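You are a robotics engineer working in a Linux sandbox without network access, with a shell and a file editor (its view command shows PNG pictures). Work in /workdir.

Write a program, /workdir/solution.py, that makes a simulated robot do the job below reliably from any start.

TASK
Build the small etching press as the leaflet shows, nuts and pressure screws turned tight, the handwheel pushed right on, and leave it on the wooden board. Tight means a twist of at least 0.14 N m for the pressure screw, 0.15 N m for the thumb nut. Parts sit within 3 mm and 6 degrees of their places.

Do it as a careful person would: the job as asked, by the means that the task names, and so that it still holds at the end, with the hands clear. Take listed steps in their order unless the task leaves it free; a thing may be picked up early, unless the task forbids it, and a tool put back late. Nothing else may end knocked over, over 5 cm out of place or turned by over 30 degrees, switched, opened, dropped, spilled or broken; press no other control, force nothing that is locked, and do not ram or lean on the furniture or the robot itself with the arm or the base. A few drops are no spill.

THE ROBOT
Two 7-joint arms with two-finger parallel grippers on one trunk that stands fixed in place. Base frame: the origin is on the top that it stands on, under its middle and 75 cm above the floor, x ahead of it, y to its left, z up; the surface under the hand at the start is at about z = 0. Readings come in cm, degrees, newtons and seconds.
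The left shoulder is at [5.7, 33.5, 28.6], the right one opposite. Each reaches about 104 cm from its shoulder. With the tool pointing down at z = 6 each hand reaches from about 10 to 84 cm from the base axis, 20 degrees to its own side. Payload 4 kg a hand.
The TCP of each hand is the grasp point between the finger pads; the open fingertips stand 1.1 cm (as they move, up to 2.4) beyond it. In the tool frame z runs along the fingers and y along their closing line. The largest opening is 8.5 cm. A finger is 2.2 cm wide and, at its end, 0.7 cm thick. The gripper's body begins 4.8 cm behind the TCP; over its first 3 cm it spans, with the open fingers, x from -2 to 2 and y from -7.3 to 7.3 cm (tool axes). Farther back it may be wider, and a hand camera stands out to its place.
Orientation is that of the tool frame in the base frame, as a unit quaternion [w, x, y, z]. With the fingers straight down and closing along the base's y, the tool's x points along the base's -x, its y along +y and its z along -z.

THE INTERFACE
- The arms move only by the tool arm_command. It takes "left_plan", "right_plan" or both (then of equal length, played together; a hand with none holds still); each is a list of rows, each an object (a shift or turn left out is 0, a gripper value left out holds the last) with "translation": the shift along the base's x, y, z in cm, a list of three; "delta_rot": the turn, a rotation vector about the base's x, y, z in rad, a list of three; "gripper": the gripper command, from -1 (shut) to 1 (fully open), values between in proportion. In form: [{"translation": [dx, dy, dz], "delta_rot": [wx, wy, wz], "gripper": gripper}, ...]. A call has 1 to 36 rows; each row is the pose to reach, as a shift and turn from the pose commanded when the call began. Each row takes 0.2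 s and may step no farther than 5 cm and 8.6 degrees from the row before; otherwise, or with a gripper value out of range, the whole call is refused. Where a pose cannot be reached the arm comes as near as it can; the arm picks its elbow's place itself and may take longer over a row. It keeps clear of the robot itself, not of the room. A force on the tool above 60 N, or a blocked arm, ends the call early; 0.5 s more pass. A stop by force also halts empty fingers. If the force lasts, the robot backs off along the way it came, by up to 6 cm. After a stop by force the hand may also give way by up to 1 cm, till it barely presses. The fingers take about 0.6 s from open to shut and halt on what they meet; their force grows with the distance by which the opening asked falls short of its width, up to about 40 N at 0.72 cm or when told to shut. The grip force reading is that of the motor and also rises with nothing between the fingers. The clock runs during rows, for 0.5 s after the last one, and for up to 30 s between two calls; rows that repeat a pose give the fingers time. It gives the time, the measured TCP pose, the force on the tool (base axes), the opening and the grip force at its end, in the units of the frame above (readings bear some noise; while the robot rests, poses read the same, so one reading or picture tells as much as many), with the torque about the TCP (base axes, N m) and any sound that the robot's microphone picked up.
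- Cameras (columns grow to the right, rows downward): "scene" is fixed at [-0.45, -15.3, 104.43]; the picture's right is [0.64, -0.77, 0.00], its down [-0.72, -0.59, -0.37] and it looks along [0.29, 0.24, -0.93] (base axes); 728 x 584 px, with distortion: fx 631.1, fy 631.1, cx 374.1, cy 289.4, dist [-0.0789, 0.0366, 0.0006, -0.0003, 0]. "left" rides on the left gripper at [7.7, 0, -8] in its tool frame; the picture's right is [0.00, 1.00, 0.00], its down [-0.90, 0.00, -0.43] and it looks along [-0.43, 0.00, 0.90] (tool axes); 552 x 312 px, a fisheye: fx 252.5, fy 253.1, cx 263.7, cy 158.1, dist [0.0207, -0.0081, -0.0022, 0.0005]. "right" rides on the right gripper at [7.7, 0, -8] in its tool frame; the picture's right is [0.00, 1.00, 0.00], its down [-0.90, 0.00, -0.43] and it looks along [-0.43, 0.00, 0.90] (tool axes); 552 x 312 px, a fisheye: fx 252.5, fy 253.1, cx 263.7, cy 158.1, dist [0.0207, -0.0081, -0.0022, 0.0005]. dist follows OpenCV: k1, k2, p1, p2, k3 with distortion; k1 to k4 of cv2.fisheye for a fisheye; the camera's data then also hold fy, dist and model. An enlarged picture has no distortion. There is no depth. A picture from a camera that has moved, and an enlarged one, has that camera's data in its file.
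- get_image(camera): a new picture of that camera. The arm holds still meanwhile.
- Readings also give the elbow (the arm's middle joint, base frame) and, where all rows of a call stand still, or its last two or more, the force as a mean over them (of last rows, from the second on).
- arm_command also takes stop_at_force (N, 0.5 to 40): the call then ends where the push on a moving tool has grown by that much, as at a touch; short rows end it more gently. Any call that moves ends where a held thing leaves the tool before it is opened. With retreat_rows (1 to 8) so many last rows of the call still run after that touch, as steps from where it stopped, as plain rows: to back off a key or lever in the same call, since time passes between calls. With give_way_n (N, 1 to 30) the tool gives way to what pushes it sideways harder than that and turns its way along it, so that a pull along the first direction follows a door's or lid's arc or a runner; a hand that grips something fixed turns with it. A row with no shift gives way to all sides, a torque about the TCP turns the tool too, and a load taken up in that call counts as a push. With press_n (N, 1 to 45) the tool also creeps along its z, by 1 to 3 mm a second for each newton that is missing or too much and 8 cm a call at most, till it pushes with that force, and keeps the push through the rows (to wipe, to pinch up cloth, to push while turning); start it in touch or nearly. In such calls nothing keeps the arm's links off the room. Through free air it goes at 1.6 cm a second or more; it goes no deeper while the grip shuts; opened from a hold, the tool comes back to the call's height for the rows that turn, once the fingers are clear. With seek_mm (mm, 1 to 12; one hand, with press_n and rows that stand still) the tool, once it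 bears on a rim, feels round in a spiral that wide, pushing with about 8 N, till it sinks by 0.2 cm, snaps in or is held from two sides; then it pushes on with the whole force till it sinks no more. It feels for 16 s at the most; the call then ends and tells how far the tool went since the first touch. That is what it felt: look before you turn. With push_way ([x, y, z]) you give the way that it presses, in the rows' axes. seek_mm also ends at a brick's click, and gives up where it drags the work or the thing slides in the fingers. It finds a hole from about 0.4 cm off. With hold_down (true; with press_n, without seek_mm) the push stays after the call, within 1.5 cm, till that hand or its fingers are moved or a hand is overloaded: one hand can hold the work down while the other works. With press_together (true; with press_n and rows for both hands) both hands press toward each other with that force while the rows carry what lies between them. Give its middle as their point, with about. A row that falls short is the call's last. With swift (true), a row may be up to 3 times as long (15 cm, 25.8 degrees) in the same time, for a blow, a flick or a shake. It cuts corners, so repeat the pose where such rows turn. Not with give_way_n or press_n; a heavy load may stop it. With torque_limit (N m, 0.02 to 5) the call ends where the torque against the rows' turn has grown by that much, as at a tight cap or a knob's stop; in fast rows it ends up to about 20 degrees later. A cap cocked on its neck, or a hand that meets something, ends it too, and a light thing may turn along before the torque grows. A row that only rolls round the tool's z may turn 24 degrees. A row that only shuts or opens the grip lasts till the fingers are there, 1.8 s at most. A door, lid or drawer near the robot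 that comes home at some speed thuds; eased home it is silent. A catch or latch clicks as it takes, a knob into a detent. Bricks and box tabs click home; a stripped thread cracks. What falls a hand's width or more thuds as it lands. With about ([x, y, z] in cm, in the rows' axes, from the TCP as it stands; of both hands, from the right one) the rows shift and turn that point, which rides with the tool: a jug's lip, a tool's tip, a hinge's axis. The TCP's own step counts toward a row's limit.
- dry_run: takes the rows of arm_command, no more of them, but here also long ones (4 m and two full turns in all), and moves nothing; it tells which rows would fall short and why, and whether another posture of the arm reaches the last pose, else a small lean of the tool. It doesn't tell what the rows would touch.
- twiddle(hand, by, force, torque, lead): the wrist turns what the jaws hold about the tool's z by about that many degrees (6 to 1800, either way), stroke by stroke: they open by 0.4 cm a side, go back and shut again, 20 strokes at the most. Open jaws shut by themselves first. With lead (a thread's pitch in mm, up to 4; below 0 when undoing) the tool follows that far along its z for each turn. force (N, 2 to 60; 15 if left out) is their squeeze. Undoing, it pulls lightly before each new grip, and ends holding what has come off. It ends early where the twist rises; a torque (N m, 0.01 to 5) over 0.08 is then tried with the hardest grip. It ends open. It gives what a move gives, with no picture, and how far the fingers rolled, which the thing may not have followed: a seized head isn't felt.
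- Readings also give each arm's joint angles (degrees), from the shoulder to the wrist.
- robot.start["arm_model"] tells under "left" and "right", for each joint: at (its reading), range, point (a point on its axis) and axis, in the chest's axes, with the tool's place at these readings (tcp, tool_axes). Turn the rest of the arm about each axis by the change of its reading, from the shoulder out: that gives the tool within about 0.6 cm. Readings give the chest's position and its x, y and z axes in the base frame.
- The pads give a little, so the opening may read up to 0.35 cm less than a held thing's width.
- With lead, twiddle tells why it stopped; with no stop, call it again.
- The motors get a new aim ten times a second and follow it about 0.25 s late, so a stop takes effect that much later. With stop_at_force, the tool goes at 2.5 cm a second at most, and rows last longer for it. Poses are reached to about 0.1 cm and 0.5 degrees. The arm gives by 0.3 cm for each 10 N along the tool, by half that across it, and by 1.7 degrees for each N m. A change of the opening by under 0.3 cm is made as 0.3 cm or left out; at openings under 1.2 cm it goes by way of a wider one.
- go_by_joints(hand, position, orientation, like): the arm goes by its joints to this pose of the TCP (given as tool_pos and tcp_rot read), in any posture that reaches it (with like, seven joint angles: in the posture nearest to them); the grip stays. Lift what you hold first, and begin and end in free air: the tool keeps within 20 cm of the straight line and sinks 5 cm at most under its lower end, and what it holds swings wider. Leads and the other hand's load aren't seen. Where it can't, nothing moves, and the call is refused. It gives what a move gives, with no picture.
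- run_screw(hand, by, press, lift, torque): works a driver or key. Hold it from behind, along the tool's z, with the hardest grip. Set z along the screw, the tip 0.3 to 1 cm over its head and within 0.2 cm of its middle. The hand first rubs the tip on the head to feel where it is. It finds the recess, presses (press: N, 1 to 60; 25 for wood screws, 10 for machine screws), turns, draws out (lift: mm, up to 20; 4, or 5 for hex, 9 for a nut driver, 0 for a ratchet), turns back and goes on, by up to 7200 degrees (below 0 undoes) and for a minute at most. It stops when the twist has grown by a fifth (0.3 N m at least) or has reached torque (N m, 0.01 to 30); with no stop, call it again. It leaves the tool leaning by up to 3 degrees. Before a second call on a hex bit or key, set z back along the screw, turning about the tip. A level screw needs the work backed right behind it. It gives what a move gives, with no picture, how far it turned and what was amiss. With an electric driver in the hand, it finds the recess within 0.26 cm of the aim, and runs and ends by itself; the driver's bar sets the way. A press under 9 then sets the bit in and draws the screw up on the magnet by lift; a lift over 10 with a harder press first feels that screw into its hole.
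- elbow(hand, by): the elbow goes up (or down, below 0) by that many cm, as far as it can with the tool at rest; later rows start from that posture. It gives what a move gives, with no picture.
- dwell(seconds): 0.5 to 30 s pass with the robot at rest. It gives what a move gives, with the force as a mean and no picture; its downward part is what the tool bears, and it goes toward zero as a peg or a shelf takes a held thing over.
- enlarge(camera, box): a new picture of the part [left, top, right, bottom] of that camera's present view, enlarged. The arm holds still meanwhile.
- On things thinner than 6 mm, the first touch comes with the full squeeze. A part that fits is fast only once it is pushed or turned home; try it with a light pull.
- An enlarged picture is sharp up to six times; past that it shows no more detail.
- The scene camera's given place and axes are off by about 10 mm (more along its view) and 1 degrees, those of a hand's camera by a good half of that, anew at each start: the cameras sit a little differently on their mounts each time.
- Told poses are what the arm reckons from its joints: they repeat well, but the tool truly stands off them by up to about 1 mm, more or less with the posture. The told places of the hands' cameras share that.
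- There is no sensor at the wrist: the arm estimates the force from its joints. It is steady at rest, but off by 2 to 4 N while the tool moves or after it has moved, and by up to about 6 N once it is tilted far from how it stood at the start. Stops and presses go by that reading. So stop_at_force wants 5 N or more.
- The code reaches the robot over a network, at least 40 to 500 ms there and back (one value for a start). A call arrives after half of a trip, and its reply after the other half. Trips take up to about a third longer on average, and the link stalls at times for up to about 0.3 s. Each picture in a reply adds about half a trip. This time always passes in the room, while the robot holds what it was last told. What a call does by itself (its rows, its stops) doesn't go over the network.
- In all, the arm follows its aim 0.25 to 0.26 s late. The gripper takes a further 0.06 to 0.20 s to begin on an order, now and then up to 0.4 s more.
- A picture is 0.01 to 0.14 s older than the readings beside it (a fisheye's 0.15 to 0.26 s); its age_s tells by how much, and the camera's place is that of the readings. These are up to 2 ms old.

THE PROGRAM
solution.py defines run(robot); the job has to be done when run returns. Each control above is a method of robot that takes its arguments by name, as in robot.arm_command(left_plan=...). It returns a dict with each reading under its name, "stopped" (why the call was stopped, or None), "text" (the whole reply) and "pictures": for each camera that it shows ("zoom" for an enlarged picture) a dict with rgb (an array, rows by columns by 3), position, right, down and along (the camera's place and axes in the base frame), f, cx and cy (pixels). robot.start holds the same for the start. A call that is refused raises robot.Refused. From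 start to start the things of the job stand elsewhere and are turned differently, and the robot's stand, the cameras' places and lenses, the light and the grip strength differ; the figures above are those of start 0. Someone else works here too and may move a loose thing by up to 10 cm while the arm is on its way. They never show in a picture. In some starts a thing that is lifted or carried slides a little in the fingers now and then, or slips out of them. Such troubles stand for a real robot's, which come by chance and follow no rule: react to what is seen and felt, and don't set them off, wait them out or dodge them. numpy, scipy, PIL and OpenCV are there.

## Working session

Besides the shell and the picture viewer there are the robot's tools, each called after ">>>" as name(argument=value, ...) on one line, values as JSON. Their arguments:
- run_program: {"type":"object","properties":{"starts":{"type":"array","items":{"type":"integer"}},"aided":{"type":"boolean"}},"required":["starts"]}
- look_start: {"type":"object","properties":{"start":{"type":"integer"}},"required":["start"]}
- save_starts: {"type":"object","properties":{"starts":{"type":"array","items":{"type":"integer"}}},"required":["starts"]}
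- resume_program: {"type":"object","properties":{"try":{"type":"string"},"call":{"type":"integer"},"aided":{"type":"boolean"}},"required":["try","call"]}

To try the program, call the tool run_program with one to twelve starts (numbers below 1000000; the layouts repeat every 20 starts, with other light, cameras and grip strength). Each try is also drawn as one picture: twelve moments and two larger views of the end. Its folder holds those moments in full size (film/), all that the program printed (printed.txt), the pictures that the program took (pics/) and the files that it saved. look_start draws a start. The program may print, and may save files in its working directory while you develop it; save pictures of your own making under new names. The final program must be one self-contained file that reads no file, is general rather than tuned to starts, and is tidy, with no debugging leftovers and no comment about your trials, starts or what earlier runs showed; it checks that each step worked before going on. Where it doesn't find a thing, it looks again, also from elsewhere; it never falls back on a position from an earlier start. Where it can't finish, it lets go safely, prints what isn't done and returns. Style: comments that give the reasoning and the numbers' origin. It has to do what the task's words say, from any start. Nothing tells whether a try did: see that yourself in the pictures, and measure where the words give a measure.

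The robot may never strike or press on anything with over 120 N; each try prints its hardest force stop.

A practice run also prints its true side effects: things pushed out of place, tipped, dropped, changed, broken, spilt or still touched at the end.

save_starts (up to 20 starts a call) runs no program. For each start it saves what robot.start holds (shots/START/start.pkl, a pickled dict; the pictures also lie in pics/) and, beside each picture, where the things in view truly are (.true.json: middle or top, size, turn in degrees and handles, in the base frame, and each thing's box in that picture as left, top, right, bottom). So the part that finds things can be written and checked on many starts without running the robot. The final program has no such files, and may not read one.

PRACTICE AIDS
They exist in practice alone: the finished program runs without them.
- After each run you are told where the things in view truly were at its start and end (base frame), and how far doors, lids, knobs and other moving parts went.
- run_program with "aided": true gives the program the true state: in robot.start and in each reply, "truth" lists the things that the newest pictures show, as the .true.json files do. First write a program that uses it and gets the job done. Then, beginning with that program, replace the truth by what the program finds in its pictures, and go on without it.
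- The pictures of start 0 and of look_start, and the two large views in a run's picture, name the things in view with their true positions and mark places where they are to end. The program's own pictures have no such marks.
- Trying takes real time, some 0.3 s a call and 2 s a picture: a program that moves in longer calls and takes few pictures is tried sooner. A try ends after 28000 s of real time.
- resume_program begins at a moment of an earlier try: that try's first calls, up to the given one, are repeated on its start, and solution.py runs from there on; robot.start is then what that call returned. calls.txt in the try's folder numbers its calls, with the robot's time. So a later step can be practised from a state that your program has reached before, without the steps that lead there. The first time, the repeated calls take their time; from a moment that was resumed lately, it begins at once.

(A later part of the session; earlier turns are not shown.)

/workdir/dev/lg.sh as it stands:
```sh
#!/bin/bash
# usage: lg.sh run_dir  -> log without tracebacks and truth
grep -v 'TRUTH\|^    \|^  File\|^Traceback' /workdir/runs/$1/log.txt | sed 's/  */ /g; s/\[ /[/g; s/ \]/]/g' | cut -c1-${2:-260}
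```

>>> run_program(starts=[32,33,34,35,36,37,38,39,40,41,44,49], aided=true)

```text
start 32: the program ran to its end; ended at 1690 s after 830 calls; force stops 0; side effects: none; picture: runs/016_start32/film.png
truly, at the start (base frame, cm): small press frame middle [31.8, 1.1, 5.8], turned -90.0 degrees; wooden board top [32.8, 1.1, 0.0], turned -90.0 degrees; bearing block middle [22.8, 15.6, 1.7], turned -90.0 degrees; bearing block middle [22.8, -13.4, 1.7], turned 90.0 degrees; guide roller middle [26.8, 30.1, 2.4], turned -90.0 degrees; bearing block middle [29.8, 15.6, 1.7], turned -90.0 degrees; bearing block middle [29.8, -13.4, 1.7], turned 90.0 degrees; guide roller middle [26.8, 35.1, 2.4], turned -90.0 degrees; lower roller middle [26.8, 23.1, 3.0], turned -90.0 degrees; upper roller middle [27.6, -20.9, 3.4], turned -90.0 degrees; press bed middle [41.3, 24.6, 3.2], turned -90.0 degrees; handwheel middle [23.8, -30.9, 4.9], turned -90.0 degrees; press bridge middle [45.0, -17.3, 2.0], turned -90.0 degrees; press bridge middle [45.0, -28.5, 2.0], turned -90.0 degrees; pressure screw middle [31.8, -27.9, 3.3], turned -90.0 degrees; thumb nut middle [40.0, -14.4, 1.6], turned -90.0 degrees
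truly, at the end (base frame, cm): small press frame middle [31.8, 1.1, 5.8], turned -90.0 degrees; wooden board top [32.8, 1.1, 0.0], turned -90.0 degrees; bearing block middle [37.3, 1.1, 3.1], turned -90.0 degrees; bearing block middle [37.3, 1.1, 7.7], turned 90.0 degrees; guide roller middle [31.8, -5.1, 4.1], turned -90.0 degrees; bearing block middle [26.3, 1.1, 3.1], turned -90.0 degrees; bearing block middle [26.3, 1.1, 7.7], turned 90.0 degrees; guide roller middle [31.9, 7.3, 4.1], turned -90.0 degrees; lower roller middle [31.8, 1.1, 3.5], turned -90.0 degrees; upper roller middle [30.6, 1.1, 7.3], turned -90.0 degrees; press bed middle [31.9, 1.1, 6.0], turned -90.0 degrees; handwheel middle [23.8, -30.9, 4.9], turned -90.0 degrees; press bridge middle [37.3, 1.1, 9.1], turned -90.0 degrees; press bridge middle [45.2, -28.5, 2.0], turned -91.0 degrees; pressure screw middle [31.8, -27.9, 3.3], turned -90.0 degrees; thumb nut middle [40.0, -14.4, 1.6], turned -90.0 degrees
FAILED 10 GiveUp('no bridge could be taken up')

start 33: the program ran to its end; ended at 1166 s after 612 calls; force stops 0; side effects: none; picture: runs/016_start33/film.png
truly, at the start (base frame, cm): small press frame middle [31.8, 1.1, 5.8], turned -90.0 degrees; wooden board top [32.8, 1.1, 0.0], turned -90.0 degrees; bearing block middle [22.8, 15.6, 1.7], turned -90.0 degrees; bearing block middle [22.8, -13.4, 1.7], turned 90.0 degrees; guide roller middle [26.8, 30.1, 2.4], turned -90.0 degrees; bearing block middle [45.0, -5.4, 1.7], turned -21.0 degrees; bearing block middle [29.8, -13.4, 1.7], turned 90.0 degrees; guide roller middle [26.8, 35.1, 2.4], turned -90.0 degrees; lower roller middle [26.8, 23.1, 3.0], turned -90.0 degrees; upper roller middle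 [27.6, -20.9, 3.4], turned -90.0 degrees; press bed middle [41.3, 24.6, 3.2], turned -90.0 degrees; handwheel middle [23.8, -30.9, 4.9], turned -90.0 degrees; press bridge middle [45.0, -17.3, 2.0], turned -90.0 degrees; press bridge middle [45.0, -28.5, 2.0], turned -90.0 degrees; pressure screw middle [31.8, -27.9, 3.3], turned -90.0 degrees; thumb nut middle [46.7, -10.5, 1.6], turned -68.0 degrees
truly, at the end (base frame, cm): small press frame middle [31.8, 1.1, 5.8], turned -90.0 degrees; wooden board top [32.8, 1.1, 0.0], turned -90.0 degrees; bearing block middle [37.4, 1.1, 3.1], turned -90.0 degrees; bearing block middle [26.3, 1.1, 7.7], turned 90.0 degrees; guide roller middle [31.8, -5.1, 4.1], turned -90.0 degrees; bearing block middle [26.3, 1.1, 3.1], turned 90.0 degrees; bearing block middle [37.3, 1.1, 7.7], turned 90.0 degrees; guide roller middle [31.8, 7.3, 4.1], turned -90.0 degrees; lower roller middle [31.8, 1.1, 3.5], turned -90.0 degrees; upper roller middle [30.6, 1.1, 7.3], turned -90.0 degrees; press bed middle [31.9, 1.2, 6.0], turned -90.0 degrees; handwheel middle [23.8, -30.9, 4.9], turned -90.0 degrees; press bridge middle [37.3, 1.0, 9.1], turned -90.0 degrees; press bridge middle [45.1, -28.5, 2.0], turned -90.0 degrees; pressure screw middle [31.8, -27.9, 3.3], turned -90.0 degrees; thumb nut middle [46.7, -10.5, 1.6], turned -68.0 degrees
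FAILED 10 GiveUp('no bridge could be taken up')

start 34: the program ran to its end; ended at 1574 s after 766 calls; force stops 0; side effects: none; picture: runs/016_start34/film.png
truly, at the start (base frame, cm): small press frame middle [31.8, -3.9, 5.8], turned -90.0 degrees; wooden board top [32.8, -3.9, 0.0], turned -90.0 degrees; bearing block middle [22.8, 10.6, 1.7], turned -90.0 degrees; bearing block middle [22.8, -18.4, 1.7], turned 90.0 degrees; guide roller middle [26.8, 25.1, 2.4], turned -90.0 degrees; bearing block middle [29.8, 10.6, 1.7], turned -90.0 degrees; bearing block middle [29.8, -18.4, 1.7], turned 90.0 degrees; guide roller middle [26.8, 30.1, 2.4], turned -90.0 degrees; lower roller middle [26.8, 18.1, 3.0], turned -90.0 degrees; upper roller middle [27.6, -25.9, 3.4], turned -90.0 degrees; press bed middle [41.3, 19.6, 3.2], turned -90.0 degrees; handwheel middle [23.8, -35.9, 4.9], turned -90.0 degrees; press bridge middle [45.0, -22.3, 2.0], turned -90.0 degrees; press bridge middle [45.0, -33.5, 2.0], turned -90.0 degrees; pressure screw middle [31.8, -32.9, 3.3], turned -90.0 degrees; thumb nut middle [40.0, -19.4, 1.6], turned -90.0 degrees
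truly, at the end (base frame, cm): small press frame middle [31.8, -3.9, 5.8], turned -90.0 degrees; wooden board top [32.8, -3.9, 0.0], turned -90.0 degrees; bearing block middle [37.3, -3.9, 3.1], turned -90.0 degrees; bearing block middle [37.3, -3.9, 7.7], turned 90.0 degrees; guide roller middle [31.8, -10.1, 4.1], turned -90.0 degrees; bearing block middle [26.3, -3.9, 3.1], turned -90.0 degrees; bearing block middle [26.3, -3.9, 7.7], turned 90.0 degrees; guide roller middle [31.9, 2.3, 4.1], turned -90.0 degrees; lower roller middle [31.8, -3.9, 3.5], turned -90.0 degrees; upper roller middle [30.5, -3.9, 7.3], turned -90.0 degrees; press bed middle [31.7, -3.8, 6.0], turned -90.0 degrees; handwheel middle [23.8, -35.9, 4.9], turned -90.0 degrees; press bridge middle [37.2, -3.8, 9.1], turned -90.0 degrees; press bridge middle [45.0, -33.5, 2.0], turned -91.0 degrees; pressure screw middle [31.8, -32.9, 3.3], turned -90.0 degrees; thumb nut middle [40.0, -19.4, 1.6], turned -90.0 degrees
FAILED 10 GiveUp('no bridge could be taken up')

start 35: the program ran to its end; ended at 676 s after 336 calls; force stops 0; side effects: none; picture: runs/016_start35/film.png
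truly, at the start (base frame, cm): small press frame middle [31.8, 6.1, 5.8], turned -90.0 degrees; wooden board top [32.8, 6.1, 0.0], turned -90.0 degrees; bearing block middle [22.8, 20.6, 1.7], turned -90.0 degrees; bearing block middle [22.8, -8.4, 1.7], turned 90.0 degrees; guide roller middle [26.8, 35.1, 2.4], turned -90.0 degrees; bearing block middle [29.8, 20.6, 1.7], turned -90.0 degrees; bearing block middle [29.8, -8.4, 1.7], turned 90.0 degrees; guide roller middle [26.8, 40.1, 2.4], turned -90.0 degrees; lower roller middle [26.8, 28.1, 3.0], turned -90.0 degrees; upper roller middle [27.6, -15.9, 3.4], turned -90.0 degrees; press bed middle [41.3, 29.6, 3.2], turned -90.0 degrees; handwheel middle [23.8, -25.9, 4.9], turned -90.0 degrees; press bridge middle [45.0, -12.3, 2.0], turned -90.0 degrees; press bridge middle [45.0, -23.5, 2.0], turned -90.0 degrees; pressure screw middle [31.8, -22.9, 3.3], turned -90.0 degrees; thumb nut middle [40.0, -9.4, 1.6], turned -90.0 degrees
truly, at the end (base frame, cm): small press frame middle [31.8, 6.1, 5.8], turned -90.0 degrees; wooden board top [32.8, 6.1, 0.0], turned -90.0 degrees; bearing block middle [37.3, 6.1, 3.1], turned -90.0 degrees; bearing block middle [22.8, -8.4, 1.7], turned 90.0 degrees; guide roller middle [31.8, -0.1, 4.1], turned -90.0 degrees; bearing block middle [26.3, 6.1, 3.1], turned -90.0 degrees; bearing block middle [29.8, -8.4, 1.7], turned 90.0 degrees; guide roller middle [31.8, 12.3, 4.1], turned -90.0 degrees; lower roller middle [31.8, 6.1, 3.5], turned -90.0 degrees; upper roller middle [30.6, 5.5, 7.3], turned -91.0 degrees; press bed middle [31.9, 6.1, 6.0], turned -90.0 degrees; handwheel middle [23.8, -25.9, 4.9], turned -90.0 degrees; press bridge middle [45.0, -12.3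, 2.0], turned -90.0 degrees; press bridge middle [45.0, -23.5, 2.0], turned -90.0 degrees; pressure screw middle [31.8, -22.9, 3.3], turned -90.0 degrees; thumb nut middle [40.0, -9.4, 1.6], turned -90.0 degrees
FAILED 6 GiveUp('no upper roller could be taken up')

start 36: the program ran to its end; ended at 2376 s after 668 calls; force stops 0; side effects: none; picture: runs/016_start36/film.png
truly, at the start (base frame, cm): small press frame middle [31.8, 6.1, 5.8], turned -90.0 degrees; wooden board top [32.8, 6.1, 0.0], turned -90.0 degrees; bearing block middle [22.8, 20.6, 1.7], turned -90.0 degrees; bearing block middle [22.8, -8.4, 1.7], turned 90.0 degrees; guide roller middle [26.8, 35.1, 2.4], turned -90.0 degrees; bearing block middle [29.8, 20.6, 1.7], turned -90.0 degrees; bearing block middle [29.8, -8.4, 1.7], turned 90.0 degrees; guide roller middle [26.8, 40.1, 2.4], turned -90.0 degrees; lower roller middle [26.8, 28.1, 3.0], turned -90.0 degrees; upper roller middle [27.6, -15.9, 3.4], turned -90.0 degrees; press bed middle [41.3, 29.6, 3.2], turned -90.0 degrees; handwheel middle [23.8, -25.9, 4.9], turned -90.0 degrees; press bridge middle [45.0, -12.3, 2.0], turned -90.0 degrees; press bridge middle [45.0, -23.5, 2.0], turned -90.0 degrees; pressure screw middle [31.8, -22.9, 3.3], turned -90.0 degrees; thumb nut middle [40.0, -9.4, 1.6], turned -90.0 degrees
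truly, at the end (base frame, cm): small press frame middle [31.9, 6.0, 5.8], turned -90.0 degrees; wooden board top [32.8, 6.1, 0.0], turned -90.0 degrees; bearing block middle [37.4, 6.0, 3.1], turned -90.0 degrees; bearing block middle [26.4, 6.1, 7.7], turned 90.0 degrees; guide roller middle [31.9, 12.2, 4.1], turned -90.0 degrees; bearing block middle [26.4, 6.1, 3.1], turned -90.0 degrees; bearing block middle [37.4, 6.0, 7.7], turned 90.0 degrees; guide roller middle [31.9, -0.2, 4.1], turned -90.0 degrees; lower roller middle [31.9, 6.1, 3.5], turned -90.0 degrees; upper roller middle [30.7, 6.1, 7.3], turned -90.0 degrees; press bed middle [31.9, 6.0, 6.0], turned -90.0 degrees; handwheel middle [24.2, 6.1, 7.3], turned -90.0 degrees; press bridge middle [37.4, 6.1, 9.1], turned -91.0 degrees; press bridge middle [26.3, 6.0, 9.1], turned -90.0 degrees; pressure screw middle [37.4, 6.1, 10.9], turned -88.0 degrees; thumb nut middle [37.4, 8.7, 10.1], turned -107.0 degrees
done

start 37: the program ran to its end; ended at 2188 s after 645 calls; force stops 0; side effects: none; picture: runs/016_start37/film.png
truly, at the start (base frame, cm): small press frame middle [31.8, 6.1, 5.8], turned -90.0 degrees; wooden board top [32.8, 6.1, 0.0], turned -90.0 degrees; bearing block middle [22.8, 20.6, 1.7], turned -90.0 degrees; bearing block middle [22.8, -8.4, 1.7], turned 90.0 degrees; guide roller middle [26.8, 35.1, 2.4], turned -90.0 degrees; bearing block middle [29.8, 20.6, 1.7], turned -90.0 degrees; bearing block middle [29.8, -8.4, 1.7], turned 90.0 degrees; guide roller middle [26.8, 40.1, 2.4], turned -90.0 degrees; lower roller middle [26.8, 28.1, 3.0], turned -90.0 degrees; upper roller middle [27.6, -15.9, 3.4], turned -90.0 degrees; press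 bed middle [41.3, 29.6, 3.2], turned -90.0 degrees; handwheel middle [23.8, -25.9, 4.9], turned -90.0 degrees; press bridge middle [45.0, -12.3, 2.0], turned -90.0 degrees; press bridge middle [45.0, -23.5, 2.0], turned -90.0 degrees; pressure screw middle [31.8, -22.9, 3.3], turned -90.0 degrees; thumb nut middle [40.0, -9.4, 1.6], turned -90.0 degrees
truly, at the end (base frame, cm): small press frame middle [31.9, 6.1, 5.8], turned -90.0 degrees; wooden board top [32.8, 6.1, 0.0], turned -90.0 degrees; bearing block middle [37.5, 6.1, 3.1], turned -90.0 degrees; bearing block middle [26.4, 6.2, 7.7], turned 89.0 degrees; guide roller middle [31.9, -0.1, 4.1], turned -90.0 degrees; bearing block middle [26.4, 6.2, 3.1], turned -90.0 degrees; bearing block middle [37.4, 6.1, 7.7], turned 89.0 degrees; guide roller middle [32.0, 12.3, 4.1], turned -90.0 degrees; lower roller middle [31.9, 6.2, 3.5], turned -90.0 degrees; upper roller middle [30.7, 6.2, 7.3], turned -91.0 degrees; press bed middle [32.0, 6.2, 6.0], turned -91.0 degrees; handwheel middle [24.2, 6.3, 7.3], turned -91.0 degrees; press bridge middle [37.4, 6.1, 9.1], turned -91.0 degrees; press bridge middle [26.4, 6.1, 9.1], turned -90.0 degrees; pressure screw middle [37.4, 6.1, 10.9], turned -88.0 degrees; thumb nut middle [37.5, 8.8, 10.1], turned -107.0 degrees
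done

start 38: the program ran to its end; ended at 500 s after 292 calls; force stops 0; side effects: none; picture: runs/016_start38/film.png
truly, at the start (base frame, cm): small press frame middle [31.8, 6.1, 5.8], turned -90.0 degrees; wooden board top [32.8, 6.1, 0.0], turned -90.0 degrees; bearing block middle [22.8, 20.6, 1.7], turned -90.0 degrees; bearing block middle [22.8, -8.4, 1.7], turned 90.0 degrees; guide roller middle [26.8, 35.1, 2.4], turned -90.0 degrees; bearing block middle [29.8, 20.6, 1.7], turned -90.0 degrees; bearing block middle [29.8, -8.4, 1.7], turned 90.0 degrees; guide roller middle [26.8, 40.1, 2.4], turned -90.0 degrees; lower roller middle [26.8, 28.1, 3.0], turned -90.0 degrees; upper roller middle [27.6, -15.9, 3.4], turned -90.0 degrees; press bed middle [41.3, 29.6, 3.2], turned -90.0 degrees; handwheel middle [23.8, -25.9, 4.9], turned -90.0 degrees; press bridge middle [45.0, -12.3, 2.0], turned -90.0 degrees; press bridge middle [45.0, -23.5, 2.0], turned -90.0 degrees; pressure screw middle [31.8, -22.9, 3.3], turned -90.0 degrees; thumb nut middle [40.0, -9.4, 1.6], turned -90.0 degrees
truly, at the end (base frame, cm): small press frame middle [31.8, 6.1, 5.8], turned -90.0 degrees; wooden board top [32.8, 6.1, 0.0], turned -90.0 degrees; bearing block middle [37.3, 6.1, 3.1], turned -90.0 degrees; bearing block middle [22.8, -8.4, 1.7], turned 90.0 degrees; guide roller middle [31.8, -0.1, 4.1], turned -90.0 degrees; bearing block middle [26.3, 6.1, 3.1], turned -90.0 degrees; bearing block middle [29.7, -14.9, 1.7], turned 92.0 degrees; guide roller middle [31.9, 12.3, 4.1], turned -90.0 degrees; lower roller middle [31.9, 6.1, 3.5], turned -90.0 degrees; upper roller middle [30.6, 6.2, 7.3], turned -90.0 degrees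; press bed middle [31.9, 6.1, 6.0], turned -90.0 degrees; handwheel middle [23.8, -25.9, 4.9], turned -90.0 degrees; press bridge middle [45.0, -12.3, 2.0], turned -90.0 degrees; press bridge middle [45.0, -23.5, 2.0], turned -90.0 degrees; pressure screw middle [31.8, -22.9, 3.3], turned -90.0 degrees; thumb nut middle [40.0, -9.4, 1.6], turned -90.0 degrees
FAILED 7 GiveUp('no bearing block could be taken up')

start 39: the program ran to its end; ended at 685 s after 365 calls; force stops 0; side effects: none; picture: runs/016_start39/film.png
truly, at the start (base frame, cm): small press frame middle [31.8, 6.1, 5.8], turned -90.0 degrees; wooden board top [32.8, 6.1, 0.0], turned -90.0 degrees; bearing block middle [22.8, 20.6, 1.7], turned -90.0 degrees; bearing block middle [22.8, -8.4, 1.7], turned 90.0 degrees; guide roller middle [26.8, 35.1, 2.4], turned -90.0 degrees; bearing block middle [29.8, 20.6, 1.7], turned -90.0 degrees; bearing block middle [29.8, -8.4, 1.7], turned 90.0 degrees; guide roller middle [26.8, 40.1, 2.4], turned -90.0 degrees; lower roller middle [26.8, 28.1, 3.0], turned -90.0 degrees; upper roller middle [27.6, -15.9, 3.4], turned -90.0 degrees; press bed middle [41.3, 29.6, 3.2], turned -90.0 degrees; handwheel middle [23.8, -25.9, 4.9], turned -90.0 degrees; press bridge middle [45.0, -12.3, 2.0], turned -90.0 degrees; press bridge middle [45.0, -23.5, 2.0], turned -90.0 degrees; pressure screw middle [31.8, -22.9, 3.3], turned -90.0 degrees; thumb nut middle [40.0, -9.4, 1.6], turned -90.0 degrees
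truly, at the end (base frame, cm): small press frame middle [31.8, 6.1, 5.8], turned -90.0 degrees; wooden board top [32.8, 6.1, 0.0], turned -90.0 degrees; bearing block middle [37.3, 6.1, 3.1], turned -90.0 degrees; bearing block middle [22.8, -8.4, 1.7], turned 90.0 degrees; guide roller middle [31.7, -0.1, 4.1], turned -90.0 degrees; bearing block middle [26.3, 6.1, 3.1], turned -90.0 degrees; bearing block middle [31.9, -8.5, 1.7], turned 86.0 degrees; guide roller middle [31.8, 12.3, 4.1], turned -90.0 degrees; lower roller middle [31.8, 6.1, 3.5], turned -90.0 degrees; upper roller middle [30.6, 6.2, 7.3], turned -91.0 degrees; press bed middle [31.8, 6.1, 6.0], turned -90.0 degrees; handwheel middle [23.8, -25.9, 4.9], turned -90.0 degrees; press bridge middle [45.0, -12.3, 2.0], turned -90.0 degrees; press bridge middle [45.0, -23.5, 2.0], turned -90.0 degrees; pressure screw middle [31.8, -22.9, 3.3], turned -90.0 degrees; thumb nut middle [40.0, -9.4, 1.6], turned -90.0 degrees
FAILED 7 GiveUp('no bearing block could be taken up')

start 40: the program ran to its end; ended at 396 s after 193 calls; force stops 0; side effects: none; picture: runs/016_start40/film.png
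truly, at the start (base frame, cm): small press frame middle [31.8, 11.1, 5.8], turned -90.0 degrees; wooden board top [32.8, 11.1, 0.0], turned -90.0 degrees; bearing block middle [22.8, 25.6, 1.7], turned -90.0 degrees; bearing block middle [22.8, -3.4, 1.7], turned 90.0 degrees; guide roller middle [26.8, 40.1, 2.4], turned -90.0 degrees; bearing block middle [29.8, 25.6, 1.7], turned -90.0 degrees; bearing block middle [29.8, -3.4, 1.7], turned 90.0 degrees; guide roller middle [26.8, 45.1, 2.4], turned -90.0 degrees; lower roller middle [26.8, 33.1, 3.0], turned -90.0 degrees; upper roller middle [27.6, -10.9, 3.4], turned -90.0 degrees; press bed middle [41.3, 34.6, 3.2], turned -90.0 degrees; handwheel middle [23.8, -20.9, 4.9], turned -90.0 degrees; press bridge middle [45.0, -7.3, 2.0], turned -90.0 degrees; press bridge middle [45.0, -18.5, 2.0], turned -90.0 degrees; pressure screw middle [31.8, -17.9, 3.3], turned -90.0 degrees; thumb nut middle [37.9, -2.5, 1.6], turned 1.0 degrees
truly, at the end (base frame, cm): small press frame middle [31.8, 11.1, 5.8], turned -90.0 degrees; wooden board top [32.8, 11.1, 0.0], turned -90.0 degrees; bearing block middle [37.3, 11.1, 3.1], turned -90.0 degrees; bearing block middle [22.8, -3.4, 1.7], turned 90.0 degrees; guide roller middle [31.4, 17.3, 4.1], turned -90.0 degrees; bearing block middle [26.3, 11.1, 3.1], turned -90.0 degrees; bearing block middle [29.8, -3.4, 1.7], turned 90.0 degrees; guide roller middle [31.8, 4.9, 4.1], turned -90.0 degrees; lower roller middle [31.8, 11.1, 3.5], turned -90.0 degrees; upper roller middle [27.6, -10.9, 3.4], turned -90.0 degrees; press bed middle [41.3, 34.6, 3.2], turned -90.0 degrees; handwheel middle [23.8, -20.9, 4.9], turned -90.0 degrees; press bridge middle [45.0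, -7.3, 2.0], turned -90.0 degrees; press bridge middle [45.0, -18.5, 2.0], turned -90.0 degrees; pressure screw middle [31.8, -17.9, 3.3], turned -90.0 degrees; thumb nut middle [37.9, -2.5, 1.6], turned 1.0 degrees
FAILED 4 GiveUp('a guide roller does not go home')

start 41: the program ran to its end; ended at 2486 s after 1214 calls; force stops 0; side effects: none; picture: runs/016_start41/film.png
truly, at the start (base frame, cm): small press frame middle [26.8, 1.1, 5.8], turned -90.0 degrees; wooden board top [27.8, 1.1, 0.0], turned -90.0 degrees; bearing block middle [17.8, 15.6, 1.7], turned -90.0 degrees; bearing block middle [17.8, -13.4, 1.7], turned 90.0 degrees; guide roller middle [21.8, 30.1, 2.4], turned -90.0 degrees; bearing block middle [24.8, 15.6, 1.7], turned -90.0 degrees; bearing block middle [24.8, -13.4, 1.7], turned 90.0 degrees; guide roller middle [21.8, 35.1, 2.4], turned -90.0 degrees; lower roller middle [21.8, 23.1, 3.0], turned -90.0 degrees; upper roller middle [22.6, -20.9, 3.4], turned -90.0 degrees; press bed middle [36.3, 24.6, 3.2], turned -90.0 degrees; handwheel middle [18.8, -30.9, 4.9], turned -90.0 degrees; press bridge middle [40.0, -17.3, 2.0], turned -90.0 degrees; press bridge middle [40.0, -28.5, 2.0], turned -90.0 degrees; pressure screw middle [26.8, -27.9, 3.3], turned -90.0 degrees; thumb nut middle [33.6, -12.3, 1.6], turned 33.0 degrees
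truly, at the end (base frame, cm): small press frame middle [26.8, 1.1, 5.8], turned -90.0 degrees; wooden board top [27.8, 1.1, 0.0], turned -90.0 degrees; bearing block middle [32.3, 1.1, 3.1], turned -90.0 degrees; bearing block middle [21.3, 1.1, 7.7], turned 90.0 degrees; guide roller middle [26.8, -5.1, 4.1], turned -90.0 degrees; bearing block middle [21.3, 1.1, 3.1], turned -90.0 degrees; bearing block middle [32.3, 1.1, 7.7], turned 90.0 degrees; guide roller middle [26.8, 7.3, 4.1], turned -90.0 degrees; lower roller middle [26.9, 1.1, 3.5], turned -90.0 degrees; upper roller middle [25.6, 1.1, 7.3], turned -90.0 degrees; press bed middle [26.8, 1.1, 6.0], turned -90.0 degrees; handwheel middle [18.8, -30.9, 4.9], turned -90.0 degrees; press bridge middle [32.3, 1.1, 9.1], turned -90.0 degrees; press bridge middle [21.3, 1.2, 9.1], turned -90.0 degrees; pressure screw middle [26.8, -27.9, 3.3], turned -90.0 degrees; thumb nut middle [21.3, 3.8, 10.1], turned 23.0 degrees
FAILED 14 GiveUp('a thumb nut could not be put in')

start 44: the program ran to its end; ended at 1107 s after 611 calls; force stops 0; side effects: none; picture: runs/016_start44/film.png
truly, at the start (base frame, cm): small press frame middle [31.8, -3.9, 5.8], turned -90.0 degrees; wooden board top [32.8, -3.9, 0.0], turned -90.0 degrees; bearing block middle [22.8, 10.6, 1.7], turned -90.0 degrees; bearing block middle [22.8, -18.4, 1.7], turned 90.0 degrees; guide roller middle [26.8, 25.1, 2.4], turned -90.0 degrees; bearing block middle [29.8, 10.6, 1.7], turned -90.0 degrees; bearing block middle [29.8, -18.4, 1.7], turned 90.0 degrees; guide roller middle [26.8, 30.1, 2.4], turned -90.0 degrees; lower roller middle [26.8, 18.1, 3.0], turned -90.0 degrees; upper roller middle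 [27.6, -25.9, 3.4], turned -90.0 degrees; press bed middle [41.3, 19.6, 3.2], turned -90.0 degrees; handwheel middle [23.8, -35.9, 4.9], turned -90.0 degrees; press bridge middle [45.0, -22.3, 2.0], turned -90.0 degrees; press bridge middle [45.0, -33.5, 2.0], turned -90.0 degrees; pressure screw middle [31.8, -32.9, 3.3], turned -90.0 degrees; thumb nut middle [47.0, -16.1, 1.6], turned 102.0 degrees
truly, at the end (base frame, cm): small press frame middle [31.8, -3.9, 5.8], turned -90.0 degrees; wooden board top [32.8, -3.9, 0.0], turned -90.0 degrees; bearing block middle [37.3, -3.9, 3.1], turned -90.0 degrees; bearing block middle [37.3, -3.9, 7.7], turned 90.0 degrees; guide roller middle [31.8, 2.3, 4.1], turned -90.0 degrees; bearing block middle [26.3, -3.9, 3.1], turned -90.0 degrees; bearing block middle [26.3, -3.9, 7.7], turned 90.0 degrees; guide roller middle [31.8, -10.1, 4.1], turned -90.0 degrees; lower roller middle [31.9, -3.9, 3.5], turned -90.0 degrees; upper roller middle [30.7, -3.9, 7.3], turned -90.0 degrees; press bed middle [31.8, -3.9, 6.0], turned -90.0 degrees; handwheel middle [23.8, -35.9, 4.9], turned -90.0 degrees; press bridge middle [37.3, -4.0, 9.3], turned -90.0 degrees; press bridge middle [45.1, -33.6, 2.0], turned -91.0 degrees; pressure screw middle [31.8, -32.9, 3.3], turned -90.0 degrees; thumb nut middle [47.0, -16.1, 1.6], turned 102.0 degrees
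FAILED 10 GiveUp('no bridge could be taken up')

start 49: the program ran to its end; ended at 2382 s after 644 calls; force stops 0; side effects: minipress wheel is still touched; picture: runs/016_start49/film.png
truly, at the start (base frame, cm): small press frame middle [26.8, 16.1, 5.8], turned -90.0 degrees; wooden board top [27.8, 16.1, 0.0], turned -90.0 degrees; bearing block middle [17.8, 30.6, 1.7], turned -90.0 degrees; bearing block middle [17.8, 1.6, 1.7], turned 90.0 degrees; guide roller middle [21.8, 45.1, 2.4], turned -90.0 degrees; bearing block middle [24.8, 30.6, 1.7], turned -90.0 degrees; bearing block middle [24.8, 1.6, 1.7], turned 90.0 degrees; guide roller middle [21.8, 50.1, 2.4], turned -90.0 degrees; lower roller middle [21.8, 38.1, 3.0], turned -90.0 degrees; upper roller middle [22.6, -5.9, 3.4], turned -90.0 degrees; press bed middle [36.3, 39.6, 3.2], turned -90.0 degrees; handwheel middle [18.8, -15.9, 4.9], turned -90.0 degrees; press bridge middle [40.0, -2.3, 2.0], turned -90.0 degrees; press bridge middle [40.0, -13.5, 2.0], turned -90.0 degrees; pressure screw middle [26.8, -12.9, 3.3], turned -90.0 degrees; thumb nut middle [33.6, 3.6, 1.6], turned 143.0 degrees
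truly, at the end (base frame, cm): small press frame middle [24.4, 15.7, 7.4], turned -90.0 degrees; wooden board top [27.8, 16.1, 0.0], turned -90.0 degrees; bearing block middle [18.4, 15.7, 6.5], turned -90.0 degrees; bearing block middle [30.3, 15.7, 7.7], turned 91.0 degrees; guide roller middle [23.9, 21.9, 5.9], turned -79.0 degrees; bearing block middle [29.0, 15.7, 3.3], turned -90.0 degrees; bearing block middle [19.7, 15.7, 10.9], turned 90.0 degrees; guide roller middle [24.1, 9.5, 5.8], turned -93.0 degrees; lower roller middle [23.8, 15.7, 5.3], turned -87.0 degrees; upper roller middle [23.7, 15.7, 9.3], turned -86.0 degrees; press bed middle [24.6, 15.5, 7.7], turned -90.0 degrees; handwheel middle [15.6, 15.6, 11.6], turned 90.0 degrees; press bridge middle [30.7, 15.8, 9.1], turned -90.0 degrees; press bridge middle [20.1, 15.7, 12.2], turned -90.0 degrees; pressure screw middle [31.2, 15.8, 10.8], turned -88.0 degrees; thumb nut middle [31.0, 18.4, 10.1], turned 131.0 degrees
FAILED 17 GiveUp('the frame is lost')
```

```bash
cd /workdir; dev/lg.sh 016_start33 230 | sed -n '/STATE 10/,$p' | grep -v 'survey' | head -40; echo; dev/lg.sh 016_start44 230 | sed -n '/STATE 9/,$p' | grep -v survey | head -36
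```

```text
STATE 10 after call 319
[319|566s] plan bridge 3.423 right [45.029 -28.591 3.203] [0.2 -0.01 -179.86] 0.000
[321|575s] joints left [20.127 62.499 32.] [-0. -0. -115.77] [-127.1 14.4 -76.5 99.3 14.4 78. -16.4] [-65. 3. 0. 101. 0. 76. 0.] 0.213
[322|578s] joints right [45.029 -28.591 21.] [0.2 -0.01 -179.86] [134.5 -38.9 100. 106.3 41.3 71.3 -47.4] [6. 17. 0. 105. 0. 58. -6.] 0.249
[324|580s] take [44.975 -28.51 1.965] [0.1 0.14 0.02] -> v039_take
[328|586s] shut right [44.96 -28.5 3.21] [-0.18 -0.36 179.66] F [-0.7 -2.5 -1.4] M [0.38, -0.2, -0.13] w 7.400 35.700
 <331 arm_command> right hand out of reach, approached as far as the arm can: row 8 (row 8: joint 1 at its end (1 is at the shoulder); short by 2.0 cm and 0.0 degrees)
[331|593s] joints right [26.311 1.104 21.] [-0.02 0.04 -179.99] [175.7 -43.7 91. 109.5 45.5 75.2 -98.6] [59. 18. 0. 104. -0. 58. -59.] 5.902
REFUSED go_by_joints it found no way there; nothing moved
 <333 arm_command> right hand out of reach, approached as far as the arm can: row 1 (row 1: joint 1 at its end (1 is at the shoulder); short by 2.2 cm and 0.0 degrees)
[334|594s] held [29.404 -3.745 19.694] [0.64 0.94 -179.9] 0.909 slid [0.009 0.008 0.046] [0.03 0.75 0.01] -> v040_held
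[335|594s] frame [31.84 1.135 0.908] [0.03 0.03 -0.03] 0.936
 <336 arm_command> right hand out of reach, approached as far as the arm can: row 1 (row 1: joint 1 at its end (1 is at the shoulder); short by 2.3 cm and 0.0 degrees)
 <337 arm_command> right hand out of reach, approached as far as the arm can: row 1 (row 1: joint 1 at its end (1 is at the shoulder); short by 2.4 cm and 0.0 degrees)
 <338 arm_command> right hand out of reach, approached as far as the arm can: row 1 (row 1: joint 1 at its end (1 is at the shoulder); short by 2.5 cm and 0.0 degrees)
 <339 arm_command> right hand out of reach, approached as far as the arm can: row 1 (row 1: joint 1 at its end (1 is at the shoulder); short by 2.5 cm and 0.0 degrees)
 <340 arm_command> right hand out of reach, approached as far as the arm can: row 1 (row 1: joint 1 at its end (1 is at the shoulder); short by 2.4 cm and 0.0 degrees)
[340|599s] off [3.169 -4.7 8.204] [1.138 -0.663 -0.446]
 <341 arm_command> right hand out of reach, approached as far as the arm can: row 2 (row 2: joint 1 at its end (1 is at the shoulder); short by 0.5 cm and 1.0 degrees)
 <342 arm_command> right hand out of reach, approached as far as the arm can: row 2 (row 2: joint 1 at its end (1 is at the shoulder); short by 0.4 cm and 0.0 degrees)
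 <343 arm_command> right hand out of reach, approached as far as the arm can: row 2 (row 2: joint 1 at its end (1 is at the shoulder); short by 0.5 cm and 1.0 degrees)
 <344 arm_command> right hand out of reach, approached as far as the arm can: row 2 (row 2: joint 1 at its end (1 is at the shoulder); short by 0.5 cm and 1.0 degrees)
 <345 arm_command> right hand out of reach, approached as far as the arm can: row 2 (row 2: joint 1 at its end (1 is at the shoulder); short by 0.5 cm and 1.0 degrees)
 <346 arm_command> right hand out of reach, approached as far as the arm can: row 2 (row 2: joint 1 at its end (1 is at the shoulder); short by 0.5 cm and 1.0 degrees)
 <347 arm_command> right hand out of reach, approached as far as the arm can: row 2 (row 2: joint 1 at its end (1 is at the shoulder); short by 0.5 cm and 1.0 degrees)
 <348 arm_command> right hand out of reach, approached as far as the arm can: row 2 (row 2: joint 1 at its end (1 is at the shoulder); short by 0.4 cm and 0.0 degrees)
 <349 arm_command> right hand out of reach, approached as far as the arm can: row 3 (row 3: joint 1 at its end (1 is at the shoulder); short by 0.6 cm and 1.0 degrees)
[349|609s] in 8.67 right [30.01 -2.57 19.03] [-1.6 -5.69 177.61] F [1.6 -1.5 -4.3] M [0.17, 0.18, 0.04] w 7.400 35.600
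 <350 arm_command> right hand out of reach, approached as far as the arm can: row 2, 3 (row 2: joint 1 at its end (1 is at the shoulder); short by 0.0 cm and 0.0 degrees)
 <351 arm_command> right hand out of reach, approached as far as the arm can: row 4 (row 4: joint 1 at its end (1 is at the shoulder); short by 0.4 cm and 1.0 degrees)
[351|624s] sought 7.41 right [30.12 -2.66 17.77] [-1.96 -6.75 177.57] F [1.5 -0.7 -1.9] M [0.22, 0.09, 0.0] w 7.400 35.500
 <352 arm_command> right hand out of reach, approached as far as the arm can: row 1 (row 1: joint 1 at its end (1 is at the shoulder); short by 0.9 cm and 1.0 degrees)
 <353 arm_command> right hand out of reach, approached as far as the arm can: row 1 (row 1: joint 1 at its end (1 is at the shoulder); short by 2.2 cm and 2.0 degrees)
[354|626s] held [30.123 -2.584 16.492] [-3.54 -6.81 177.45] 0.933 slid [0.002 0. -0.004] [0.03 0.27 0.04] -> v041_held
[355|626s] frame [31.848 1.132 0.921] [0.05 0.03 -0.07] 0.917
 <356 arm_command> right hand out of reach, approached as far as the arm can: row 1 (row 1: joint 1 at its end (1 is at the shoulder); short by 2.3 cm and 2.0 degrees)
 <357 arm_command> right hand out of reach, approached as far as the arm can: row 1 (row 1: joint 1 at its end (1 is at the shoulder); short by 2.4 cm and 2.0 degrees)
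 <358 arm_command> right hand out of reach, approached as far as the arm can: row 1 (row 1: joint 1 at its end (1 is at the shoulder); short by 2.5 cm and 2.0 degrees)
 <359 arm_command> right hand out of reach, approached as far as the arm can: row 1 (row 1: joint 1 at its end (1 is at the shoulder); short by 2.5 cm and 2.0 degrees)
 <360 arm_command> right hand out of reach, approached as far as the arm can: row 1 (row 1: joint 1 at its end (1 is at the shoulder); short by 2.5 cm and 2.0 degrees)

STATE 9 after call 299
[299|501s] plan bridge 2.409 left [45.073 -22.289 3.201] [0.03 -0.06 -0.02] 0.000
[301|507s] joints left [45.073 -22.289 21.] [0.03 -0.06 -0.02] [-121.4 -61.3 -149.7 24.9 -26.3 97. 133.7] [55. 60. -0. 26. 0. 94. 125.] 0.202
[303|508s] take [45.024 -22.318 1.938] [0.09 0.32 0.06] -> v035_take
[307|514s] shut left [45.03 -22.3 3.18] [-0.11 0.23 0.11] F [-1.9 0.1 -1.5] M [0.2, -0.2, 0.07] w 7.390 29.300
[310|519s] joints left [37.28 -3.941 21.] [0.05 -0.05 -0.05] [-108.4 -33.3 -140. 86. -22. 69.1 151.9] [50. 28. 0. 87. 0. 64. 130.] 0.209
[312|521s] held [37.43 -3.942 12.35] [0.11 -0.06 -0.13] 0.930 slid [-0.026 0.012 0.059] [-0.34 0.17 0.13] -> v036_held
[313|521s] frame [31.828 -3.926 0.84] [0.04 -0.04 -0.04] 0.946
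[316|524s] off [-0.001 -0.017 -0.064] [-0.038 -0.026 -0.203]
[317|526s] in 0.31 left [37.35 -3.98 10.62] [-0.34 -0.23 -0.] F [-3.2 0.1 3.2] M [-0.06, -0.4, 0.17] w 7.390 29.900
[321|531s] frame [31.803 -3.911 0.846] [0.03 -0.03 -0.09] 0.926
[322|531s] measure [37.357 -3.969 9.213] [0.38 7.7 0.16] 0.902 [5.558 -0.044 8.364] [0.34 7.74 0.25] -> v037_measure
STATE 10 after call 322
[322|531s] plan bridge 3.591 right [45.076 -33.544 3.207] [-0.02 0. 179.95] 0.000
[324|540s] joints left [20.2 62.5 32.] [-0. -0. -115.77] [-94.7 4.8 -32.3 100. 2.3 76.1 -2.2] [-65. 3. 0. 101. -0. 76. 0.] 0.167
[325|542s] joints right [45.076 -33.544 21.] [-0.02 0. 179.95] [129. -32.5 108.7 106.7 34.1 66. -32.8] [-1. 17. 0. 105. 0. 58. 1.] 0.196
[327|544s] take [45.022 -33.488 1.961] [0.04 0.09 -0.02] -> v038_take
[331|550s] shut right [44.99 -33.51 3.19] [0.18 -0.18 -179.89] F [-0.5 -0.5 -1.5] M [0.08, 0.07, 0.01] w 7.390 29.700
 <334 arm_command> right hand out of reach, approached as far as the arm can: row 9 (row 9: joint 1 at its end (1 is at the shoulder); short by 0.6 cm and 0.0 degrees)
[334|556s] joints right [26.297 -3.91 21.] [-0.05 -0.05 179.91] [175.5 -39.4 91.1 113.1 42.1 71.6 -99.9] [55. 13. 0. 111. 0. 56. -55.] 0.616
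 <335 arm_command> right hand out of reach, approached as far as the arm can: row 1 (row 1: joint 1 at its end (1 is at the shoulder); short by 2.2 cm and 0.0 degrees)
[336|556s] held [26.669 -4.378 19.548] [0.38 -0.98 179.95] 0.941 slid [-0.024 0. 0.041] [0.05 -0.47 0.05] -> v039_held
[337|556s] frame [31.824 -3.826 0.86] [0.05 -0. -0.06] 0.852
 <338 arm_command> right hand out of reach, approached as far as the arm can: row 1 (row 1: joint 1 at its end (1 is at the shoulder); short by 2.4 cm and 0.0 degrees)
 <339 arm_command> right hand out of reach, approached as far as the arm can: row 1 (row 1: joint 1 at its end (1 is at the shoulder); short by 2.5 cm and 0.0 degrees)
 <340 arm_command> right hand out of reach, approached as far as the arm can: row 1 (row 1: joint 1 at its end (1 is at the shoulder); short by 2.5 cm and 0.0 degrees)
 <341 arm_command> right hand out of reach, approached as far as the arm can: row 1 (row 1: joint 1 at its end (1 is at the shoulder); short by 1.8 cm and 1.0 degrees)
 <342 arm_command> right hand out of reach, approached as far as the arm can: row 1 (row 1: joint 1 at its end (1 is at the shoulder); short by 2.2 cm and 1.0 degrees)
[342|561s] off [0.492 -0.58 6.878] [1.144 0.133 -0.438]
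 <343 arm_command> right hand out of reach, approached as far as the arm can: row 2 (row 2: joint 1 at its end (1 is at the shoulder); short by 0.4 cm and 0.0 degrees)
[343|562s] in 8.77 right [26.96 -4.33 19.08] [-0.54 -2.33 179.53] F [0.2 -0.3 -1.6] M [0.08, 0.07, -0.07] w 7.390 29.500
 <344 arm_command> right hand out of reach, approached as far as the arm can: row 2, 3 (row 2: joint 1 at its end (1 is at the shoulder); short by 0.0 cm and 0.0 degrees)
 <345 arm_command> right hand out of reach, approached as far as the arm can: row 3 (row 3: joint 1 at its end (1 is at the shoulder); short by 0.4 cm and 0.0 degrees)
[345|577s] sought 7.92 right [27.07 -4.41 18.23] [-0.89 -3.04 178.94] F [1.1 0.4 -0.7] M [-0.08, 0.2, -0.04] w 7.390 29.900
 <346 arm_command> right hand out of reach, approached as far as the arm can: row 1 (row 1: joint 1 at its end (1 is at the shoulder); short by 0.9 cm and 0.0 degrees)
 <347 arm_command> right hand out of reach, approached as far as the arm can: row 1 (row 1: joint 1 at its end (1 is at the shoulder); short by 2.2 cm and 1.0 degrees)
```

```bash
cd /workdir && grep -h REFUSED runs/014_*/log.txt runs/016_*/log.txt | sort | uniq -c | cut -c1-250; for n in 20 21 24 29; do dev/lg.sh 014_start$n 200 | grep -B3 REFUSED | head -4; done; grep -c '] joints' runs/016_*/log.txt; grep -h 'out of reach' runs/016_*/log.txt | sed 's/.*(row [0-9]*: //; s/;.*//' | sort | uniq -c
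```

```text
     19 REFUSED go_by_joints it found no way there; nothing moved
[158|325s] measure [31.816 4.996 4.13] [0. -0.17 0.24] 0.791 [-0.025 -6.233 3.245] [-0.05 -0.11 0.13] -> v029_measure
STATE 4 after call 158
[158|325s] plan guide roller 3.403 right [26.757 39.93 4.214] [-0.16 15.64 -178.89] 0.000
REFUSED go_by_joints it found no way there; nothing moved
[242|535s] measure [26.694 1.011 4.736] [-0.3 0.43 -0.01] 0.783 [-0.088 -0.097 3.867] [-0.34 0.4 0.08] -> v041_measure
STATE 6 after call 242
[242|535s] plan upper roller 1.088 left [23.668 -20.866 4.708] [0.02 0. 179.99] 0.000
REFUSED go_by_joints it found no way there; nothing moved
[218|403s] measure [31.756 -3.915 4.724] [0.27 0.13 0.23] 0.783 [-0.054 0.015 3.822] [0.16 0.06 0.32] -> v036_measure
STATE 6 after call 218
[218|403s] plan upper roller 1.114 left [28.788 -25.893 4.712] [-0.08 0. -179.91] 0.000
REFUSED go_by_joints it found no way there; nothing moved
[216|551s] measure [26.713 9.876 4.15] [0. -0.48 0.02] 0.854 [-0.094 -6.242 3.29] [-0.03 -0.48 0.07] -> v041_measure
STATE 4 after call 216
[216|551s] plan guide roller 4.604 right [21.921 44.482 4.127] [-0.11 -31.23 177.21] 0.000
REFUSED go_by_joints it found no way there; nothing moved
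runs/016_start32/log.txt:106
runs/016_start33/log.txt:80
runs/016_start34/log.txt:87
runs/016_start35/log.txt:60
runs/016_start36/log.txt:35
runs/016_start37/log.txt:36
runs/016_start38/log.txt:32
runs/016_start39/log.txt:56
runs/016_start40/log.txt:26
runs/016_start41/log.txt:60
runs/016_start44/log.txt:72
runs/016_start49/log.txt:48
   1305 joint 1 at its end (1 is at the shoulder)
```

```bash
cd /workdir && echo == 35; dev/lg.sh 016_start35 200 | sed -n '/STATE 6/,$p' | grep -v 'survey\|joints' | head -32; echo == 38;  dev/lg.sh 016_start38 200 | sed -n '/STATE 7/,$p' | grep -v 'joints' | grep -v 'survey [^b]\|survey b[^e]\|survey bed' | head -32; echo == 40; dev/lg.sh 016_start40 200 | sed -n '/STATE 4/,$p' | grep -v 'survey\|joints' | head -40
```

```text
== 35
STATE 6 after call 197
[197|351s] plan upper roller 0.882 right [28.83 -15.844 4.707] [-0.08 0.05 179.84] 0.000
[201|357s] take [28.79 -15.866 3.428] [-0.03 0.01 -0.01] -> v024_take
[205|363s] shut right [28.73 -15.88 4.73] [-0.18 -0.18 -179.77] F [-0.7 -1.2 0.5] M [-0.19, 0.16, 0.09] w 3.560 27.800
[210|370s] held [31.963 5.993 10.694] [-0.11 -0.57 -0.65] 0.928 slid [0.084 0.007 -0.025] [-0.11 0.11 0.3] -> v025_held
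[211|370s] frame [31.851 6.075 0.909] [0.06 0.02 -0.07] 0.824
[216|376s] off [-0.024 -0.038 0.043] [0.059 0.096 -0.001]
[217|378s] in 0.02 right [31.77 6.07 8.62] [-0.36 0.36 -179.88] F [-0.5 1.2 -2.2] M [-0.25, 0.04, 0.07] w 3.560 27.700
[221|383s] frame [31.824 6.092 0.908] [0.05 0.04 -0.03] 0.816
[222|383s] measure [31.867 6.287 7.334] [-0.31 -0.09 -0.14] 0.744 [0.038 0.2 6.425] [-0.36 -0.13 -0.12] -> v026_measure
[229|394s] shut right [31.88 6.32 8.69] [-0.54 -0.36 -179.77] F [-0.2 1.6 -0.3] M [-0.23, 0.02, 0.05] w 3.560 28.100
[234|400s] frame [31.791 6.08 0.91] [0.05 0.05 -0.1] 0.845
[235|400s] measure [31.842 6.235 7.376] [-0.31 -0.24 -0.32] 0.770 [0.045 0.16 6.466] [-0.37 -0.29 -0.22] -> v027_measure
[242|411s] shut right [31.78 6.24 8.71] [0. -0.18 -180.] F [0.3 1. 0.5] M [-0.1, 0.05, 0.04] w 3.560 27.400
[247|417s] frame [31.828 6.082 0.903] [0.04 0.04 -0.09] 0.834
[248|417s] measure [31.866 6.187 7.124] [-0.11 -1.14 -0.19] 0.281 [0.033 0.109 6.221] [-0.15 -1.18 -0.1] -> v028_measure
[252|423s] frame [31.856 6.103 0.932] [0.04 0.01 -0.07] 0.893
[253|423s] measure [31.869 5.736 7.289] [0.12 -0.06 -1.2] 0.347 [0.013 -0.362 6.357] [0.08 -0.07 -1.12] -> v029_measure
[257|427s] frame [31.821 6.076 0.932] [0.05 0.01 -0.12] 0.894
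[258|427s] measure [31.922 6.256 9.309] [0.09 -0.74 1.98] 0.291 [0.1 0.187 8.377] [0.04 -0.75 2.11] -> v030_measure
[262|432s] frame [31.845 6.092 0.93] [0.05 -0.03 -0.02] 0.893
[263|432s] measure [31.859 5.819 7.306] [0.06 0.07 -0.29] 0.345 [0.017 -0.267 6.377] [0.01 0.1 -0.27] -> v031_measure
[263|432s] NOT DONE
[274|452s] plan upper roller inf
[284|483s] plan upper roller inf
[294|517s] plan upper roller inf
[304|550s] plan upper roller inf
[314|585s] plan upper roller inf
 <320 arm_command> left hand out of reach, approached as far as the arm can: row 3 (row 3: joint 1 at its end (1 is at the shoulder); short by 1.1 cm and 0.0 degrees)
[325|626s] plan upper roller inf
<run_path>.GiveUp: no upper roller could be taken up

== 38
STATE 7 after call 230
[230|398s] plan bearing block 1.663 right [29.761 -8.396 4.292] [-0.02 -0.03 -89.77] 1.300
[234|405s] take [29.838 -8.384 1.699] [-0.04 179.98 0.09] -> v028_take
[238|411s] missed right [29.79 -8.39 4.27] [0. 0.13 -89.84] F [2.1 0.2 1.] M [0.06, 0.22, 0.13] w 0.000 32.500
[240|415s] plan bearing block 1.665 right [29.837 -8.387 4.293] [0.06 0.03 -89.98] 1.300
[244|420s] gone -> v029_gone
[255|442s] survey bearing block 0 [22.803 -8.434 1.701] [0.33 -179.97 0.01] [29.748 -14.9 1.7] [2.62 -179.95 0.]
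[255|442s] plan bearing block 1.961 right [29.749 -14.9 4.293] [-0.03 0.03 -88.33] 1.300
[258|455s] take [29.763 -14.878 1.706] [-2.67 179.97 0.] -> v034_take
 <261 arm_command> stopped in row 4 (right hand): the force on the tool changed by as much as was asked; the commanded pose now lies on the row's line, as far along as the tool got
[261|459s] missed right [29.89 -14.84 5.16] [0.13 -0.13 -88.54] F [0.9 -0.8 2.] M [0.34, 0.12, -0.06] w 2.880 0.100
[263|462s] plan bearing block 1.957 right [29.763 -14.878 4.299] [0.01 -0. -88.3] 1.300
[267|467s] take [29.768 -14.897 1.719] [-2.32 179.98 -0.] -> v035_take
 <270 arm_command> stopped in row 4 (right hand): the force on the tool changed by as much as was asked; the commanded pose now lies on the row's line, as far along as the tool got
[270|471s] missed right [29.82 -14.82 5.14] [0.13 0. -88.54] F [1.3 0. 1.1] M [0.17, 0.2, -0.03] w 2.880 0.100
[272|474s] plan bearing block 1.957 right [29.768 -14.897 4.313] [0. -0. -88.52] 1.300
[276|479s] take [29.781 -14.898 1.709] [-2.74 179.93 0.04] -> v036_take
 <280 arm_command> stopped in row 4 (right hand): the force on the tool changed by as much as was asked; the commanded pose now lies on the row's line, as far along as the tool got
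[280|484s] missed right [29.9 -14.86 5.17] [0.13 0. -88.22] F [1.3 0.5 1.5] M [0.01, 0.24, 0.1] w 2.880 0.000
[282|487s] plan bearing block 1.965 right [29.779 -14.899 4.302] [0.05 -0.02 -88.26] 1.300
[286|492s] take [29.776 -14.856 1.714] [2.46 -179.97 -0.02] -> v037_take
 <289 arm_command> stopped in row 4 (right hand): the force on the tool changed by as much as was asked; the commanded pose now lies on the row's line, as far along as the tool got
[289|497s] missed right [29.86 -14.85 5.17] [0.13 -0.13 -88.38] F [0.1 -1.4 1.8] M [0.2, 0.1, -0.08] w 2.880 0.200
<run_path>.GiveUp: no bearing block could be taken up

== 40
STATE 4 after call 166
[166|354s] plan guide roller 3.373 right [26.837 39.849 4.211] [10.01 -0.02 -0.23] 0.000
[171|370s] take [26.948 40.133 1.686] [0.01 0.05 -0.42] -> v024_take
[175|376s] shut right [26.96 39.87 3.54] [9.98 -0.11 -0.34] F [-0.7 3.7 1.9] M [-0.26, -0.17, 0.04] w 1.560 28.700
[180|382s] held [32.262 17.297 7.079] [-0.02 -7.28 -0.24] 0.685 slid [-0.445 -0.021 0.195] [0.01 -7.28 0.01] -> v025_held
[181|382s] frame [31.846 11.121 0.878] [0.1 -0.05 -0.2] 0.835
[186|388s] off [-0.062 0.071 0.012] [0.113 -0.008 0.062]
[187|390s] in 0.06 right [31.77 17.33 6.23] [-0.11 7. -0.23] F [2.4 0.1 -0.2] M [-0.29, 0.09, -0.09] w 1.560 27.600
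[191|396s] frame [31.826 11.08 0.887] [0.09 -0.01 -0.27] 0.843
[192|396s] measure [31.719 17.254 3.812] [0.01 0.93 -0.32] 0.651 [-0.135 6.178 2.916] [-0.08 0.94 -0.05] -> v026_measure
<run_path>.GiveUp: a guide roller does not go home
```

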